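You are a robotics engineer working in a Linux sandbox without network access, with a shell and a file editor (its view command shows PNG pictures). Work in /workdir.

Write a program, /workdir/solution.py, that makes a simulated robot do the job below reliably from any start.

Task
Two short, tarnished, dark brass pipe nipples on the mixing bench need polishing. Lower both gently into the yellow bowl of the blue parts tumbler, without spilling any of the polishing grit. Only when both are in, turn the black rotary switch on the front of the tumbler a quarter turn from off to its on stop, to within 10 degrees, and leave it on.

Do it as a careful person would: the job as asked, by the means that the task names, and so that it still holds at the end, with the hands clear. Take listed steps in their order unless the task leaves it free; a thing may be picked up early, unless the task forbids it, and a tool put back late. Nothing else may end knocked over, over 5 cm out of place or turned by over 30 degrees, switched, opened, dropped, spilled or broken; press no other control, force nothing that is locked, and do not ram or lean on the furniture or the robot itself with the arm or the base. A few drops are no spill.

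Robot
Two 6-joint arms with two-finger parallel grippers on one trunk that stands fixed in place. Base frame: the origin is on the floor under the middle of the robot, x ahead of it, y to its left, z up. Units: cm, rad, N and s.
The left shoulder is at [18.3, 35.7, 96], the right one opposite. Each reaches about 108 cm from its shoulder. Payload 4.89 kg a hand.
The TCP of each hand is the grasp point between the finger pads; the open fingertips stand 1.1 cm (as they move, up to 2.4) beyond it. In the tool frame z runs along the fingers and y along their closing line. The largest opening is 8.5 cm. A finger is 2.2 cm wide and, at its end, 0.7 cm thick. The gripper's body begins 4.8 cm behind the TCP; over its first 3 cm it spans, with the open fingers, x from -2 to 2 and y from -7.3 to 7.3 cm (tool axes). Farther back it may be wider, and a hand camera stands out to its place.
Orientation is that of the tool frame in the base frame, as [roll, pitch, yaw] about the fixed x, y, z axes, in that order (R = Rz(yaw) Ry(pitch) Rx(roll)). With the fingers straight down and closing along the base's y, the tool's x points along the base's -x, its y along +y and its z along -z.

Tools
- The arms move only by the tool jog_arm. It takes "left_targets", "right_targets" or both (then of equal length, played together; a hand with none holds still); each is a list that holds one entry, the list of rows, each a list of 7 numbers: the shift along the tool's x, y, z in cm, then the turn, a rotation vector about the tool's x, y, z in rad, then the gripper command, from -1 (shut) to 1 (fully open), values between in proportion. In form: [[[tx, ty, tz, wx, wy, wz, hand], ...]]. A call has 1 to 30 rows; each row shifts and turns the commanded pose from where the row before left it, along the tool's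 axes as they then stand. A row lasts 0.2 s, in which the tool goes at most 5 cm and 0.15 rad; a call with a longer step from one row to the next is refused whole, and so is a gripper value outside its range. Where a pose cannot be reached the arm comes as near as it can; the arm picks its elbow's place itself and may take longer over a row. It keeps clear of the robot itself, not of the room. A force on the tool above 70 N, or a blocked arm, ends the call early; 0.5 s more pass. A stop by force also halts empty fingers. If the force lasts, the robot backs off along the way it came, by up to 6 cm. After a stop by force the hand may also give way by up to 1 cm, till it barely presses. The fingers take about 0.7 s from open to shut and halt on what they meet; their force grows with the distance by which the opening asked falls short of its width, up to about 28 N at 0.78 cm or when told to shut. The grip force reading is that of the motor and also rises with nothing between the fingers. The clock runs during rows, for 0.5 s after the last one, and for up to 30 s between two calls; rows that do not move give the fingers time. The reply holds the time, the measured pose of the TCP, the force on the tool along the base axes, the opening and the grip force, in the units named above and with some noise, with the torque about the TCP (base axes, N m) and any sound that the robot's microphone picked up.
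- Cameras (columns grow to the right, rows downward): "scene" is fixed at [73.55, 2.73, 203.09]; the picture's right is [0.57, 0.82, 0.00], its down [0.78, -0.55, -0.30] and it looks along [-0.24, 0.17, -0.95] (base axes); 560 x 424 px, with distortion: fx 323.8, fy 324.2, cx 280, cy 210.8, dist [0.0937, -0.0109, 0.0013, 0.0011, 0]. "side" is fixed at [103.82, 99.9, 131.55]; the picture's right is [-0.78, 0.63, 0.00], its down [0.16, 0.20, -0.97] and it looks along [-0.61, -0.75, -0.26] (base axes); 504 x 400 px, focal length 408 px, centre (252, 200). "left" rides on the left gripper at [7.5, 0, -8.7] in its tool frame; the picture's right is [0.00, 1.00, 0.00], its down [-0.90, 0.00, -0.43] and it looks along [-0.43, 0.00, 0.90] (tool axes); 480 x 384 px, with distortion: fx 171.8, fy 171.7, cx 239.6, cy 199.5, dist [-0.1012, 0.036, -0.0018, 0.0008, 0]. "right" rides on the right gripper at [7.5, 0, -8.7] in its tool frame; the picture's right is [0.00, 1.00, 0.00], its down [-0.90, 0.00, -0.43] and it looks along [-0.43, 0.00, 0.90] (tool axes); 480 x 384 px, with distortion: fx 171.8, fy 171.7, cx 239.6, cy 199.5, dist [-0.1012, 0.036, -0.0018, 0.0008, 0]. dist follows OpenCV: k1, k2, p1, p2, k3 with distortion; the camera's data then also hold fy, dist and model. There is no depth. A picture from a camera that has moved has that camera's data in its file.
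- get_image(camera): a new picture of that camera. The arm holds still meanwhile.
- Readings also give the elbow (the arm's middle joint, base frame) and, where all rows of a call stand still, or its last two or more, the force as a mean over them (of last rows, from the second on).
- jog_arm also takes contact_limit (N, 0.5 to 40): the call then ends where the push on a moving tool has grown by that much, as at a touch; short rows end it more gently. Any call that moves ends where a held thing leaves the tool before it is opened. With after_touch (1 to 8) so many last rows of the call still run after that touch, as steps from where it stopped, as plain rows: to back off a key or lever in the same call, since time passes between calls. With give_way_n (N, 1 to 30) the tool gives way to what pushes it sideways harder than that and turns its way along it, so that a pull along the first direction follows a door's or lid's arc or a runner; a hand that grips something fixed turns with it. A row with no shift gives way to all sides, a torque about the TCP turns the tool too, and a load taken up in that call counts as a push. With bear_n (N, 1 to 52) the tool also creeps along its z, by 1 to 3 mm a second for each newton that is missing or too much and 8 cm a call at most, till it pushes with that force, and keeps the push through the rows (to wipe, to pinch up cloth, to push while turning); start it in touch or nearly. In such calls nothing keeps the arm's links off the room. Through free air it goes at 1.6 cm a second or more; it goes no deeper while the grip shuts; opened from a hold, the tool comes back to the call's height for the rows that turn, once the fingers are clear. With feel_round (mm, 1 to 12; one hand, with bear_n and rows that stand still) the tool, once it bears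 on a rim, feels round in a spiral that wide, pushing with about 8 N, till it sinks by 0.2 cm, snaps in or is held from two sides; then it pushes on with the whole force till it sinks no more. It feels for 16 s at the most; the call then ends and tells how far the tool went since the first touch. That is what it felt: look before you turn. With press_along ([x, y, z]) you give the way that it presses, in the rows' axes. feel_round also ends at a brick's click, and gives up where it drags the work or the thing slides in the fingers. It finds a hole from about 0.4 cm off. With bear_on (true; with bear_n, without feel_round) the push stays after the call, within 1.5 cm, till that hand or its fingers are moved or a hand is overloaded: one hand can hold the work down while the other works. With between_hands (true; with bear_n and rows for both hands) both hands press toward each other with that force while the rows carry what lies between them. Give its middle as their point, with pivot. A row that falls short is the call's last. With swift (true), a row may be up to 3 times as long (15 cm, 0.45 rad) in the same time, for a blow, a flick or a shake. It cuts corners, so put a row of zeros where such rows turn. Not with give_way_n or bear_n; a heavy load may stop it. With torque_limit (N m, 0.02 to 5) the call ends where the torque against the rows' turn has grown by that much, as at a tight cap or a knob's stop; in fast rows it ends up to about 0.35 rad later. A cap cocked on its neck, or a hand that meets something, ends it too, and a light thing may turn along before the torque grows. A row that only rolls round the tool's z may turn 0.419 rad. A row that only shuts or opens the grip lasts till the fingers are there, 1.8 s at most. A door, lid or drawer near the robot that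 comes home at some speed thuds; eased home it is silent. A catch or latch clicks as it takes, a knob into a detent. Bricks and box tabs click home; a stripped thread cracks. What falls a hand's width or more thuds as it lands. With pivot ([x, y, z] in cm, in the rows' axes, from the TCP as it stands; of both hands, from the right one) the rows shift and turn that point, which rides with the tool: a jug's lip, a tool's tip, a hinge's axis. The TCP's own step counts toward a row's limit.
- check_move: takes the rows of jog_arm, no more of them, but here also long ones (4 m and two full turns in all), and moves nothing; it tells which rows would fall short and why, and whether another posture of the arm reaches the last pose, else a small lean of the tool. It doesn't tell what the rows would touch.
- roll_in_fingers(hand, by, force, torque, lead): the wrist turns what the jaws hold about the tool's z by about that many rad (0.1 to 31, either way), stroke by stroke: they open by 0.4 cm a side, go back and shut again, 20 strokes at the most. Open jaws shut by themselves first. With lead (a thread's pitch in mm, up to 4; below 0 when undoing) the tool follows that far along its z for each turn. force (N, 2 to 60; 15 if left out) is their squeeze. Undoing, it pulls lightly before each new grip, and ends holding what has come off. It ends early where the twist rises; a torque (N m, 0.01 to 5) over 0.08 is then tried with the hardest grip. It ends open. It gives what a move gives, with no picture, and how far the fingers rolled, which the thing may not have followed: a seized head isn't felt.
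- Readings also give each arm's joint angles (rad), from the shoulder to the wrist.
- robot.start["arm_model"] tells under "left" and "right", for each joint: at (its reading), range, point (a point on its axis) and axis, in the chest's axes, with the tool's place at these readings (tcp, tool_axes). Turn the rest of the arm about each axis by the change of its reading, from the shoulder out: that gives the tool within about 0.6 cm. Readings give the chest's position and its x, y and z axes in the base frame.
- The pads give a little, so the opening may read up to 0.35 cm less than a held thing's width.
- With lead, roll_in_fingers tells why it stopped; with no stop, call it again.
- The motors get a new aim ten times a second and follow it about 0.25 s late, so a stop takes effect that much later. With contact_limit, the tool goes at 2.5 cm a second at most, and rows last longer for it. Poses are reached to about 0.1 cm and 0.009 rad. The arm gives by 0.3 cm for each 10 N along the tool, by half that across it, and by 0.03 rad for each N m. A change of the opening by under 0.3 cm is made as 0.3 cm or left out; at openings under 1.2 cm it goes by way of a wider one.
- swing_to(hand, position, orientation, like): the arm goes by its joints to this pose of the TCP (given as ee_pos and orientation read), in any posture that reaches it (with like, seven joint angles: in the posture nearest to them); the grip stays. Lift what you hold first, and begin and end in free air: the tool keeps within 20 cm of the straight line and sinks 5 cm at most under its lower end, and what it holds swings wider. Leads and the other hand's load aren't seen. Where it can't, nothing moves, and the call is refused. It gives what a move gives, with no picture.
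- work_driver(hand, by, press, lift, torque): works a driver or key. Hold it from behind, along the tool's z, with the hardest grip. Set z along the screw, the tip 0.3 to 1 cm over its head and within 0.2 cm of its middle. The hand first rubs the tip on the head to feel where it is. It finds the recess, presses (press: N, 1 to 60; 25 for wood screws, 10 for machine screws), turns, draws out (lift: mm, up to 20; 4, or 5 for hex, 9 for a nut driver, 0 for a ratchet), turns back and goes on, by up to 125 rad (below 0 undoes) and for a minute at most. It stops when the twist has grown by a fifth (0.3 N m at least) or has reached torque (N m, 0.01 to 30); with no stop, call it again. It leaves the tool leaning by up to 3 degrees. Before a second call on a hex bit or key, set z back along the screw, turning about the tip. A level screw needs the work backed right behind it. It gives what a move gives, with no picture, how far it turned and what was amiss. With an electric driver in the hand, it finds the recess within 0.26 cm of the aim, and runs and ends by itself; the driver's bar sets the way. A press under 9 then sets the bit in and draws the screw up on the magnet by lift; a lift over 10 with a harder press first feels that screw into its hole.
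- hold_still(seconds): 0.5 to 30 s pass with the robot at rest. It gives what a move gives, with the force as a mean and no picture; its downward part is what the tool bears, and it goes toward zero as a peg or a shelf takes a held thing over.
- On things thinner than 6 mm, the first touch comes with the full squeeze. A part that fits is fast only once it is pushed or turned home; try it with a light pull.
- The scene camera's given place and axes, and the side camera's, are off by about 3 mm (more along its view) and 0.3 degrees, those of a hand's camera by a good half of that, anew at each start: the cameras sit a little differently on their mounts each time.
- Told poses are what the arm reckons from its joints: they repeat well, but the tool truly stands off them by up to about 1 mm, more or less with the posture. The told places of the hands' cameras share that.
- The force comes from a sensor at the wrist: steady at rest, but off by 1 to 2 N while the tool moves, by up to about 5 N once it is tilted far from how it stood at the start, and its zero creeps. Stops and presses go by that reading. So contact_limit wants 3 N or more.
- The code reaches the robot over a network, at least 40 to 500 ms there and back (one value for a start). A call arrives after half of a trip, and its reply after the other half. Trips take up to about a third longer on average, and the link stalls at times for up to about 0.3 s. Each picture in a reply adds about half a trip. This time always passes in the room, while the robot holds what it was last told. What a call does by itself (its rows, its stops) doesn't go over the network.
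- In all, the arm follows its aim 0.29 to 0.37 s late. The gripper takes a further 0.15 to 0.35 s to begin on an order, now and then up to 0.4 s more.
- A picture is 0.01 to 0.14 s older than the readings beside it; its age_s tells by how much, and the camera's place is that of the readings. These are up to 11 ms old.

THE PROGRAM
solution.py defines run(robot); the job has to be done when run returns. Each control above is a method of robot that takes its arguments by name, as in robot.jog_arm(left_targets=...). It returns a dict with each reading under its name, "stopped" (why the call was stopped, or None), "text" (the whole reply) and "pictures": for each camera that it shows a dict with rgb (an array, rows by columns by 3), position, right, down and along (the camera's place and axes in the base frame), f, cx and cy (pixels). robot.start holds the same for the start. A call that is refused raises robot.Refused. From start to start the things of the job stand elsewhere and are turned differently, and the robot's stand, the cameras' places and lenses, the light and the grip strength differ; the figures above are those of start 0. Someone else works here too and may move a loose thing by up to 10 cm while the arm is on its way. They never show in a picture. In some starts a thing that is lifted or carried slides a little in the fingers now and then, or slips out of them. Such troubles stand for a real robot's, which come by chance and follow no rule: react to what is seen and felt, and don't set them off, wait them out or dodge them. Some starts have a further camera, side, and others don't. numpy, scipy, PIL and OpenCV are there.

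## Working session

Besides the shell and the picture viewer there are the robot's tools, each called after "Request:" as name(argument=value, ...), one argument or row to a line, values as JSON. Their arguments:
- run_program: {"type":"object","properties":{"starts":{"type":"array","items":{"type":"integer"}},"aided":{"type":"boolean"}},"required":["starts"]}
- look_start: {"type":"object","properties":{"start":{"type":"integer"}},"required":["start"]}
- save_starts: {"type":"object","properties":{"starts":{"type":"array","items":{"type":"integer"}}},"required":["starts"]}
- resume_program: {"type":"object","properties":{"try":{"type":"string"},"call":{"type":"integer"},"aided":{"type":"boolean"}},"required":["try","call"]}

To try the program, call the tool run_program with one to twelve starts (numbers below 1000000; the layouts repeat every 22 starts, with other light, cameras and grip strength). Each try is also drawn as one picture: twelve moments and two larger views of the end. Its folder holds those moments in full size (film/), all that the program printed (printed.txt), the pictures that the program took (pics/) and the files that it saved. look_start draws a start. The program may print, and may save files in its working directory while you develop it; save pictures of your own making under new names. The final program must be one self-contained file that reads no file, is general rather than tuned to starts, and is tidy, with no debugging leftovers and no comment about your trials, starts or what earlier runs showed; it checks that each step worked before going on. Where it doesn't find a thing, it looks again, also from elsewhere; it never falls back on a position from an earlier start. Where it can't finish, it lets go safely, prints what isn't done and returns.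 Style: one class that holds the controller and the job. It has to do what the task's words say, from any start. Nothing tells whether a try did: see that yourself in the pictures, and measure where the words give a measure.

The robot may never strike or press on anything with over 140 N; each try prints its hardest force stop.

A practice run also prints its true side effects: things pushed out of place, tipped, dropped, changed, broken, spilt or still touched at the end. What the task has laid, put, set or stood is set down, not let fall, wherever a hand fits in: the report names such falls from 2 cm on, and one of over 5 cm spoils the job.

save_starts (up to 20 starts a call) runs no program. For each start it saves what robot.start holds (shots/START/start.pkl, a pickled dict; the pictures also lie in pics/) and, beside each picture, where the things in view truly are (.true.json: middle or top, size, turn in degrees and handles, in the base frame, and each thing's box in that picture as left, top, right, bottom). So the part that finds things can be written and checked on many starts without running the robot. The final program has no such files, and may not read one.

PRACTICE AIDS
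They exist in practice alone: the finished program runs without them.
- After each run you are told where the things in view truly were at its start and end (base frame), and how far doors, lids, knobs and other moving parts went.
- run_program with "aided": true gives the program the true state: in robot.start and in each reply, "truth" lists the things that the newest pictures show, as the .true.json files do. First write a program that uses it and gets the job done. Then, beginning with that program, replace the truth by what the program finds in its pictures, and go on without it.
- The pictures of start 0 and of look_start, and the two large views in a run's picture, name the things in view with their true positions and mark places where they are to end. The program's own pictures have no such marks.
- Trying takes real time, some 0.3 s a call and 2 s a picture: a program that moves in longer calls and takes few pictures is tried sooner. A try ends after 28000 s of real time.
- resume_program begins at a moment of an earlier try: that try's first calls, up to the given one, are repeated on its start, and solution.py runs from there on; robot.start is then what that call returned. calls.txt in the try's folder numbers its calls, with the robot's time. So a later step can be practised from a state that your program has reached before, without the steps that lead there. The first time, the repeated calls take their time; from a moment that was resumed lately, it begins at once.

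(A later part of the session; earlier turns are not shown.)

Request:
run_program(
  starts=[89,90,91,92,93,94],
)

```text
start 89: the program ran to its end; ended at 202 s after 115 calls; force stops 0; side effects: none; picture: runs/023_start89/film.png
truly, at the start (base frame, cm): tarnished nipple middle [84.6, 6.2, 90.5], turned -2.0 degrees; tumbler bowl middle [73.2, -13.8, 100.6], slid to 0.0 (shut -0.4, open 0.4); tarnished nipple middle [37.0, -4.5, 90.5], turned 53.0 degrees; tumbler switch middle [61.1, -9.4, 92.0], turned to 0.0 degrees (shut 0.0, open 90.0); first aid cabinet door middle [47.6, -51.9, 138.0], turned to 0.0 degrees (shut 0.0, open 105.0); old valve body middle [54.0, -5.9, 90.1], turned -115.0 degrees
truly, at the end (base frame, cm): tarnished nipple middle [68.0, -14.8, 100.9], turned -44.0 degrees; tumbler bowl middle [73.2, -13.8, 100.6], slid to 0.01 (shut -0.4, open 0.4); tarnished nipple middle [77.2, -13.0, 100.9], turned 143.0 degrees; tumbler switch middle [61.1, -9.4, 92.0], turned to 90.0 degrees (shut 0.0, open 90.0); old valve body middle [54.0, -5.9, 90.1], turned -115.0 degrees; scrap elbow middle [68.2, 4.6, 89.6], turned -135.0 degrees; scrap elbow middle [64.6, 8.3, 89.6], turned -135.0 degrees; scrap tin middle [68.8, 9.0, 91.5], turned -135.0 degrees; first aid cabinet door middle [47.6, -51.9, 138.0], turned to 0.0 degrees (shut 0.0, open 105.0); scrap elbow middle [73.2, 9.6, 89.6], turned -135.0 degrees; scrap elbow middle [69.5, 13.3, 89.6], turned -135.0 degrees; parts drawer middle [93.5, -12.6, 127.7], slid to 0.0 (shut 0.0, open 13.0); parts tumbler cord middle [93.9, -15.7, 92.8]; parts drawer middle [93.5, -12.6, 135.3], slid to 0.0 (shut 0.0, open 13.0); tare button middle [81.8, 25.7, 93.6],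 slid to -0.0 (shut 0.0, open 0.4); parts tumbler plug middle [101.4, -16.6, 110.0], turned -135.0 degrees
truly, parts that move: tumbler bowl slides from -4 (shut) to 4 (open) mm: 0 at the start, -0.4 to 0.3 on the way, 0.1 at the end; tumbler switch turns from 0 (shut) to 90 (open) degrees: 0 at the start, 0 to 90 on the way, 90 at the end; first aid cabinet door turns from 0 (shut) to 105 (open) degrees: 0 at the start, 0 to 0 on the way, 0 at the end; parts drawer slides from 0 (shut) to 130 (open) mm: 0 at the start, 0 to 0 on the way, 0 at the end; tare button slides from 0 (shut) to 4 (open) mm: -0 at the start, -0 to -0 on the way, -0 at the end; mixing bench drawer slides from 0 (shut) to 360 (open) mm: 0 at the start, 0 to 0 on the way, 0 at the end
Done: both nipples are in the bowl and the tumbler is on.

start 90: the program ran to its end; ended at 222 s after 115 calls; force stops 0; side effects: none; picture: runs/023_start90/film.png
truly, at the start (base frame, cm): tarnished nipple middle [85.6, -0.4, 90.5], turned -178.0 degrees; tumbler bowl middle [73.2, -13.8, 100.6], slid to 0.0 (shut -0.4, open 0.4); tarnished nipple middle [43.2, 12.9, 90.5], turned 121.0 degrees; tumbler switch middle [61.1, -9.4, 92.0], turned to 0.0 degrees (shut 0.0, open 90.0); first aid cabinet door middle [47.6, -51.9, 138.0], turned to 0.0 degrees (shut 0.0, open 105.0)
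truly, at the end (base frame, cm): tarnished nipple middle [68.9, -14.9, 101.0], turned 143.0 degrees; tumbler bowl middle [73.2, -13.8, 100.6], slid to 0.0 (shut -0.4, open 0.4); tarnished nipple middle [77.2, -12.9, 100.9], turned 146.0 degrees; tumbler switch middle [61.1, -9.4, 92.0], turned to 90.0 degrees (shut 0.0, open 90.0); old valve body middle [49.1, -1.1, 90.1], turned -115.0 degrees; scrap elbow middle [63.4, 9.4, 89.6], turned -135.0 degrees; scrap elbow middle [59.8, 13.1, 89.6], turned -135.0 degrees; scrap tin middle [64.0, 13.8, 91.5], turned -135.0 degrees; first aid cabinet door middle [47.6, -51.9, 138.0], turned to 0.0 degrees (shut 0.0, open 105.0); scrap elbow middle [68.4, 14.4, 89.6], turned -135.0 degrees; scrap elbow middle [64.7, 18.1, 89.6], turned -135.0 degrees; parts drawer middle [93.5, -12.6, 127.7], slid to 0.0 (shut 0.0, open 13.0); parts tumbler cord middle [93.9, -15.7, 92.8]; parts drawer middle [93.5, -12.6, 135.3], slid to 0.0 (shut 0.0, open 13.0); parts tumbler plug middle [101.4, -16.6, 110.0], turned -135.0 degrees
truly, parts that move: tumbler bowl slides from -4 (shut) to 4 (open) mm: 0 at the start, -0.4 to 0.3 on the way, 0 at the end; tumbler switch turns from 0 (shut) to 90 (open) degrees: 0 at the start, 0 to 90 on the way, 90 at the end; first aid cabinet door turns from 0 (shut) to 105 (open) degrees: 0 at the start, 0 to 0 on the way, 0 at the end; parts drawer slides from 0 (shut) to 130 (open) mm: 0 at the start, 0 to 0 on the way, 0 at the end; tare button slides from 0 (shut) to 4 (open) mm: -0 at the start, -0 to -0 on the way, -0 at the end; mixing bench drawer slides from 0 (shut) to 360 (open) mm: 0 at the start, 0 to 0 on the way, 0 at the end
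Done: both nipples are in the bowl and the tumbler is on.

start 91: the program ran to its end; ended at 221 s after 115 calls; force stops 0; side effects: none; picture: runs/023_start91/film.png
truly, at the start (base frame, cm): tarnished nipple middle [89.0, 12.1, 90.5], turned 149.0 degrees; tumbler bowl middle [76.7, -10.3, 100.6], slid to 0.0 (shut -0.4, open 0.4); tarnished nipple middle [61.4, 31.5, 90.5], turned 13.0 degrees; tumbler switch middle [64.6, -5.9, 92.0], turned to 0.0 degrees (shut 0.0, open 90.0); first aid cabinet door middle [51.1, -48.4, 138.0], turned to 0.0 degrees (shut 0.0, open 105.0)
truly, at the end (base frame, cm): tarnished nipple middle [75.8, -4.5, 100.9], turned -39.0 degrees; tumbler bowl middle [76.7, -10.2, 100.6], slid to -0.02 (shut -0.4, open 0.4); tarnished nipple middle [80.9, -10.1, 100.9], turned -1.0 degrees; tumbler switch middle [64.6, -5.9, 92.0], turned to 90.0 degrees (shut 0.0, open 90.0); old valve body middle [53.2, 8.6, 90.1], turned -115.0 degrees; first aid cabinet door middle [51.1, -48.4, 138.0], turned to 0.0 degrees (shut 0.0, open 105.0); scrap elbow middle [67.5, 19.1, 89.6], turned -135.0 degrees; scrap elbow middle [63.8, 22.8, 89.6], turned -135.0 degrees; scrap tin middle [68.0, 23.5, 91.5], turned -135.0 degrees; scrap elbow middle [72.4, 24.1, 89.6], turned -135.0 degrees; scrap elbow middle [68.7, 27.8, 89.6], turned -135.0 degrees; parts drawer middle [97.0, -9.1, 127.7], slid to 0.0 (shut 0.0, open 13.0); parts tumbler cord middle [97.5, -12.1, 92.8]; parts drawer middle [97.0, -9.1, 135.3], slid to 0.0 (shut 0.0, open 13.0); tare button middle [85.3, 29.2, 93.6], slid to -0.0 (shut 0.0, open 0.4); parts tumbler plug middle [104.9, -13.0, 110.0], turned -135.0 degrees
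truly, parts that move: tumbler bowl slides from -4 (shut) to 4 (open) mm: 0 at the start, -0.4 to 0.3 on the way, -0.2 at the end; tumbler switch turns from 0 (shut) to 90 (open) degrees: 0 at the start, 0 to 90 on the way, 90 at the end; first aid cabinet door turns from 0 (shut) to 105 (open) degrees: 0 at the start, 0 to 0 on the way, 0 at the end; parts drawer slides from 0 (shut) to 130 (open) mm: 0 at the start, 0 to 0 on the way, 0 at the end; tare button slides from 0 (shut) to 4 (open) mm: -0 at the start, -0 to -0 on the way, -0 at the end; mixing bench drawer slides from 0 (shut) to 360 (open) mm: 0 at the start, 0 to 0 on the way, 0 at the end
Done: both nipples are in the bowl and the tumbler is on.

start 92: the program ran to its end; ended at 194 s after 115 calls; force stops 0; side effects: none; picture: runs/023_start92/film.png
truly, at the start (base frame, cm): tarnished nipple middle [85.5, -0.8, 90.5], turned -103.0 degrees; tumbler bowl middle [73.2, -13.8, 100.6], slid to 0.0 (shut -0.4, open 0.4); tarnished nipple middle [54.9, -8.0, 90.5], turned -151.0 degrees; tumbler switch middle [61.1, -9.4, 92.0], turned to 0.0 degrees (shut 0.0, open 90.0); first aid cabinet door middle [47.6, -51.9, 138.0], turned to 0.0 degrees (shut 0.0, open 105.0); old valve body middle [48.6, -0.5, 90.1], turned -115.0 degrees
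truly, at the end (base frame, cm): tarnished nipple middle [67.8, -14.9, 101.0], turned -36.0 degrees; tumbler bowl middle [73.2, -13.8, 100.6], slid to 0.01 (shut -0.4, open 0.4); tarnished nipple middle [76.9, -12.2, 100.9], turned 144.0 degrees; tumbler switch middle [61.1, -9.4, 92.0], turned to 90.0 degrees (shut 0.0, open 90.0); old valve body middle [48.6, -0.5, 90.1], turned -115.0 degrees; scrap elbow middle [62.9, 10.0, 89.6], turned -135.0 degrees; scrap elbow middle [59.2, 13.7, 89.6], turned -135.0 degrees; scrap tin middle [63.4, 14.4, 91.5], turned -135.0 degrees; first aid cabinet door middle [47.6, -51.9, 138.0], turned to 0.0 degrees (shut 0.0, open 105.0); scrap elbow middle [67.8, 15.0, 89.6], turned -135.0 degrees; scrap elbow middle [64.1, 18.6, 89.6], turned -135.0 degrees; parts drawer middle [93.5, -12.6, 127.7], slid to 0.0 (shut 0.0, open 13.0); parts tumbler cord middle [93.9, -15.7, 92.8]; parts drawer middle [93.5, -12.6, 135.3], slid to 0.0 (shut 0.0, open 13.0); tare button middle [81.8, 25.7, 93.6], slid to -0.0 (shut 0.0, open 0.4); parts tumbler plug middle [101.4, -16.6, 110.0], turned -135.0 degrees
truly, parts that move: tumbler bowl slides from -4 (shut) to 4 (open) mm: 0 at the start, -0.4 to 0.4 on the way, 0.1 at the end; tumbler switch turns from 0 (shut) to 90 (open) degrees: 0 at the start, 0 to 90 on the way, 90 at the end; first aid cabinet door turns from 0 (shut) to 105 (open) degrees: 0 at the start, 0 to 0 on the way, 0 at the end; parts drawer slides from 0 (shut) to 130 (open) mm: 0 at the start, 0 to 0 on the way, 0 at the end; tare button slides from 0 (shut) to 4 (open) mm: -0 at the start, -0 to -0 on the way, -0 at the end; mixing bench drawer slides from 0 (shut) to 360 (open) mm: 0 at the start, 0 to 0 on the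 way, 0 at the end
Done: both nipples are in the bowl and the tumbler is on.

start 93: the program ran to its end; ended at 253 s after 141 calls; force stops 0; side effects: none; picture: runs/023_start93/film.png
truly, at the start (base frame, cm): tarnished nipple middle [81.3, 2.3, 90.5], turned -10.0 degrees; tumbler bowl middle [73.2, -20.9, 100.6], slid to 0.0 (shut -0.4, open 0.4); tarnished nipple middle [64.3, -7.4, 90.5], turned 3.0 degrees; tumbler switch middle [61.1, -16.5, 92.0], turned to 0.0 degrees (shut 0.0, open 90.0); first aid cabinet door middle [47.6, -59.0, 138.0], turned to 0.0 degrees (shut 0.0, open 105.0)
truly, at the end (base frame, cm): tarnished nipple middle [72.1, -16.1, 100.9], turned -44.0 degrees; tumbler bowl middle [73.2, -20.8, 100.6], slid to -0.04 (shut -0.4, open 0.4); tarnished nipple middle [76.6, -22.3, 100.9], turned -55.0 degrees; tumbler switch middle [61.1, -16.5, 92.0], turned to 90.0 degrees (shut 0.0, open 90.0); old valve body middle [48.5, -3.1, 90.1], turned -115.0 degrees; scrap elbow middle [62.8, 7.4, 89.6], turned -135.0 degrees; scrap elbow middle [59.1, 11.1, 89.6], turned -135.0 degrees; scrap tin middle [63.4, 11.7, 91.5], turned -135.0 degrees; scrap elbow middle [67.7, 12.3, 89.6], turned -135.0 degrees; first aid cabinet door middle [47.6, -59.0, 138.0], turned to 0.0 degrees (shut 0.0, open 105.0); scrap elbow middle [64.1, 16.0, 89.6], turned -135.0 degrees; parts drawer middle [93.5, -19.7, 127.7], slid to 0.0 (shut 0.0, open 13.0); parts tumbler cord middle [93.9, -22.7, 92.8]; parts drawer middle [93.5, -19.7, 135.3], slid to 0.0 (shut 0.0, open 13.0); tare button middle [81.8, 18.6, 93.6], slid to -0.0 (shut 0.0, open 0.4); parts tumbler plug middle [101.4, -23.6, 110.0], turned -135.0 degrees
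truly, parts that move: tumbler bowl slides from -4 (shut) to 4 (open) mm: 0 at the start, -0.4 to 0.4 on the way, -0.4 at the end; tumbler switch turns from 0 (shut) to 90 (open) degrees: 0 at the start, 0 to 90 on the way, 90 at the end; first aid cabinet door turns from 0 (shut) to 105 (open) degrees: 0 at the start, 0 to 0 on the way, 0 at the end; parts drawer slides from 0 (shut) to 130 (open) mm: 0 at the start, 0 to 0 on the way, 0 at the end; tare button slides from 0 (shut) to 4 (open) mm: -0 at the start, -0 to -0 on the way, -0 at the end; mixing bench drawer slides from 0 (shut) to 360 (open) mm: 0 at the start, 0 to 0 on the way, 0 at the end
Done: both nipples are in the bowl and the tumbler is on.

start 94: the program ran to its end; ended at 199 s after 115 calls; force stops 0; side effects: none; picture: runs/023_start94/film.png
truly, at the start (base frame, cm): tarnished nipple middle [78.1, -3.4, 90.5], turned 126.0 degrees; tumbler bowl middle [73.2, -20.9, 100.6], slid to 0.0 (shut -0.4, open 0.4); tarnished nipple middle [53.5, 6.4, 90.5], turned -61.0 degrees; tumbler switch middle [61.1, -16.5, 92.0], turned to 0.0 degrees (shut 0.0, open 90.0); first aid cabinet door middle [47.6, -59.0, 138.0], turned to 0.0 degrees (shut 0.0, open 105.0); old valve body middle [50.8, -9.8, 90.1], turned -115.0 degrees; scrap elbow middle [61.4, 4.4, 89.6], turned -135.0 degrees
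truly, at the end (base frame, cm): tarnished nipple middle [72.2, -15.0, 100.9], turned 148.0 degrees; tumbler bowl middle [73.2, -20.8, 100.6], slid to -0.04 (shut -0.4, open 0.4); tarnished nipple middle [76.0, -22.4, 100.9], turned -51.0 degrees; tumbler switch middle [61.1, -16.5, 92.0], turned to 90.0 degrees (shut 0.0, open 90.0); old valve body middle [50.8, -9.8, 90.1], turned -115.0 degrees; scrap elbow middle [65.1, 0.7, 89.6], turned -135.0 degrees; scrap elbow middle [61.4, 4.4, 89.6], turned -135.0 degrees; scrap tin middle [65.7, 5.0, 91.5], turned -135.0 degrees; scrap elbow middle [70.1, 5.6, 89.6], turned -135.0 degrees; scrap elbow middle [66.4, 9.3, 89.6], turned -135.0 degrees; first aid cabinet door middle [47.6, -59.0, 138.0], turned to 0.0 degrees (shut 0.0, open 105.0); parts drawer middle [93.5, -19.7, 127.7], slid to 0.0 (shut 0.0, open 13.0); parts tumbler cord middle [93.9, -22.7, 92.8]; parts drawer middle [93.5, -19.7, 135.3], slid to 0.0 (shut 0.0, open 13.0); tare button middle [81.8, 18.6, 93.6], slid to -0.0 (shut 0.0, open 0.4); parts tumbler plug middle [101.4, -23.6, 110.0], turned -135.0 degrees
truly, parts that move: tumbler bowl slides from -4 (shut) to 4 (open) mm: 0 at the start, -0.4 to 0.4 on the way, -0.4 at the end; tumbler switch turns from 0 (shut) to 90 (open) degrees: 0 at the start, 0 to 90 on the way, 90 at the end; first aid cabinet door turns from 0 (shut) to 105 (open) degrees: 0 at the start, 0 to 0 on the way, 0 at the end; parts drawer slides from 0 (shut) to 130 (open) mm: 0 at the start, 0 to 0 on the way, 0 at the end; tare button slides from 0 (shut) to 4 (open) mm: -0 at the start, -0 to -0 on the way, -0 at the end; mixing bench drawer slides from 0 (shut) to 360 (open) mm: 0 at the start, 0 to 0 on the way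, 0 at the end
Done: both nipples are in the bowl and the tumbler is on.
```

View /workdir/runs/023_start93/film.png

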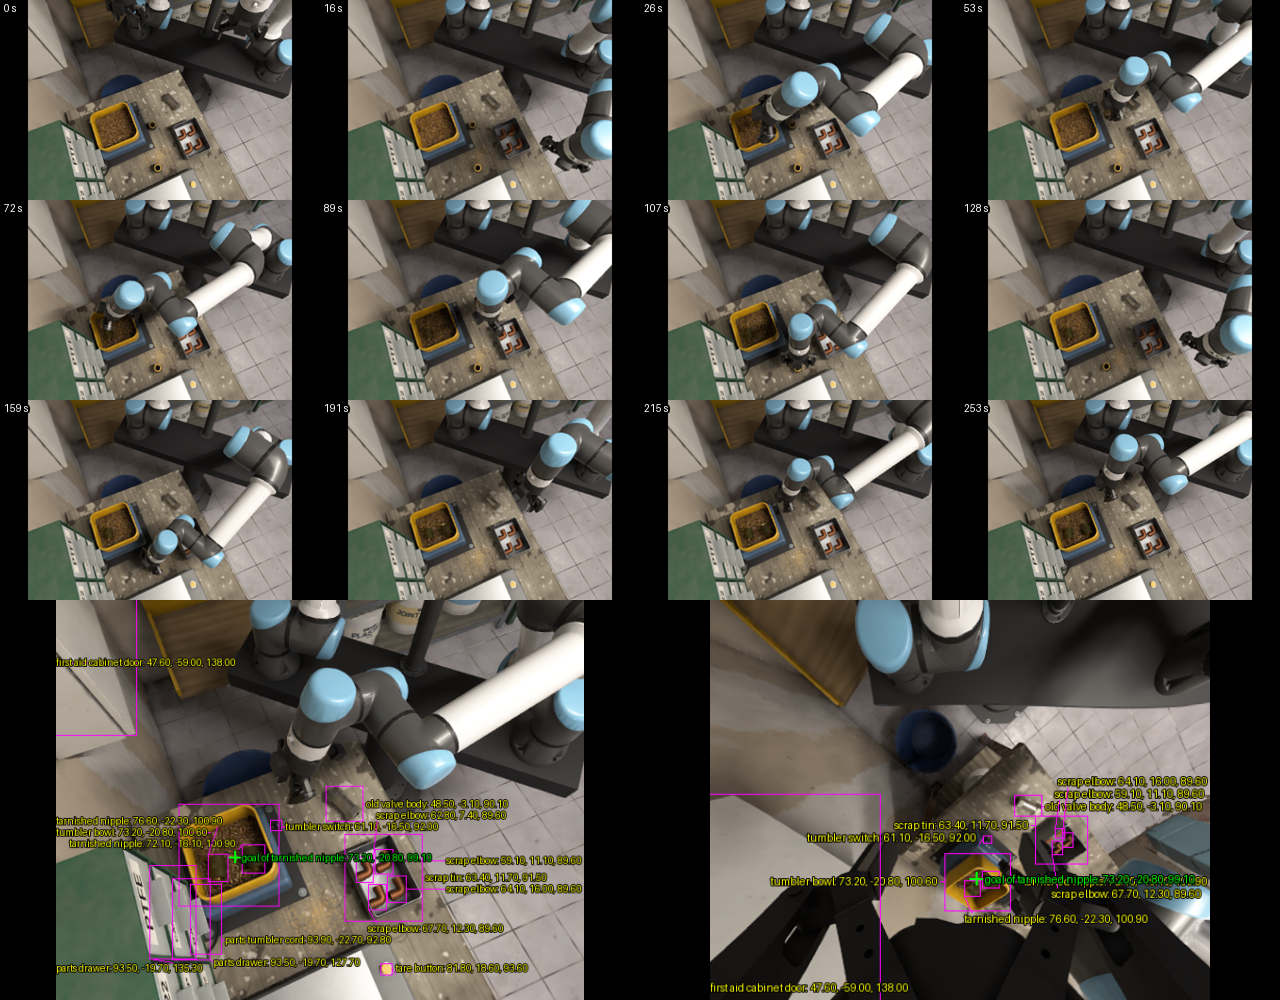

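```bash
cd /workdir; cat dev/seq.sh; bash dev/seq.sh runs/023_start*
```

```text
#!/bin/bash
# compact call sequence; surveys collapsed
for d in "$@"; do echo "== $d"; awk '{k=substr($4,1,1); printf "%s", (k=="j"?"j":k=="g"?"g":"H"); t[NR]=$2} END {print ""}' $d/calls.txt | sed -E 's/(jg){8,}/ S /g'; done
== runs/023_start89
 S jjHjHjjjHjjjH S jjHjHjjjHjjjH S jjgjjjjjjjgjjjjjjjgHj
== runs/023_start90
 S jjHjHjjjHjjjH S jjHjHjjjHjjjH S jjgjjjjjjjgjjjjjjjgHj
== runs/023_start91
 S jjHjHjjjHjjjH S jjHjHjjjHjjjH S jjgjjjjjjjgjjjjjjjgHj
== runs/023_start92
 S jjHjHjjjHjjjH S jjHjHjjjHjjjH S jjgjjjjjjjgjjjjjjjgHj
== runs/023_start93
 S jjHjHjjjHjjjH S jjHj S jjHjHjjjHjjjH S jjgjjjjjjjgjjjjjjjgHj
== runs/023_start94
 S jjHjHjjjHjjjH S jjHjHjjjHjjjH S jjgjjjjjjjgjjjjjjjgHj
```

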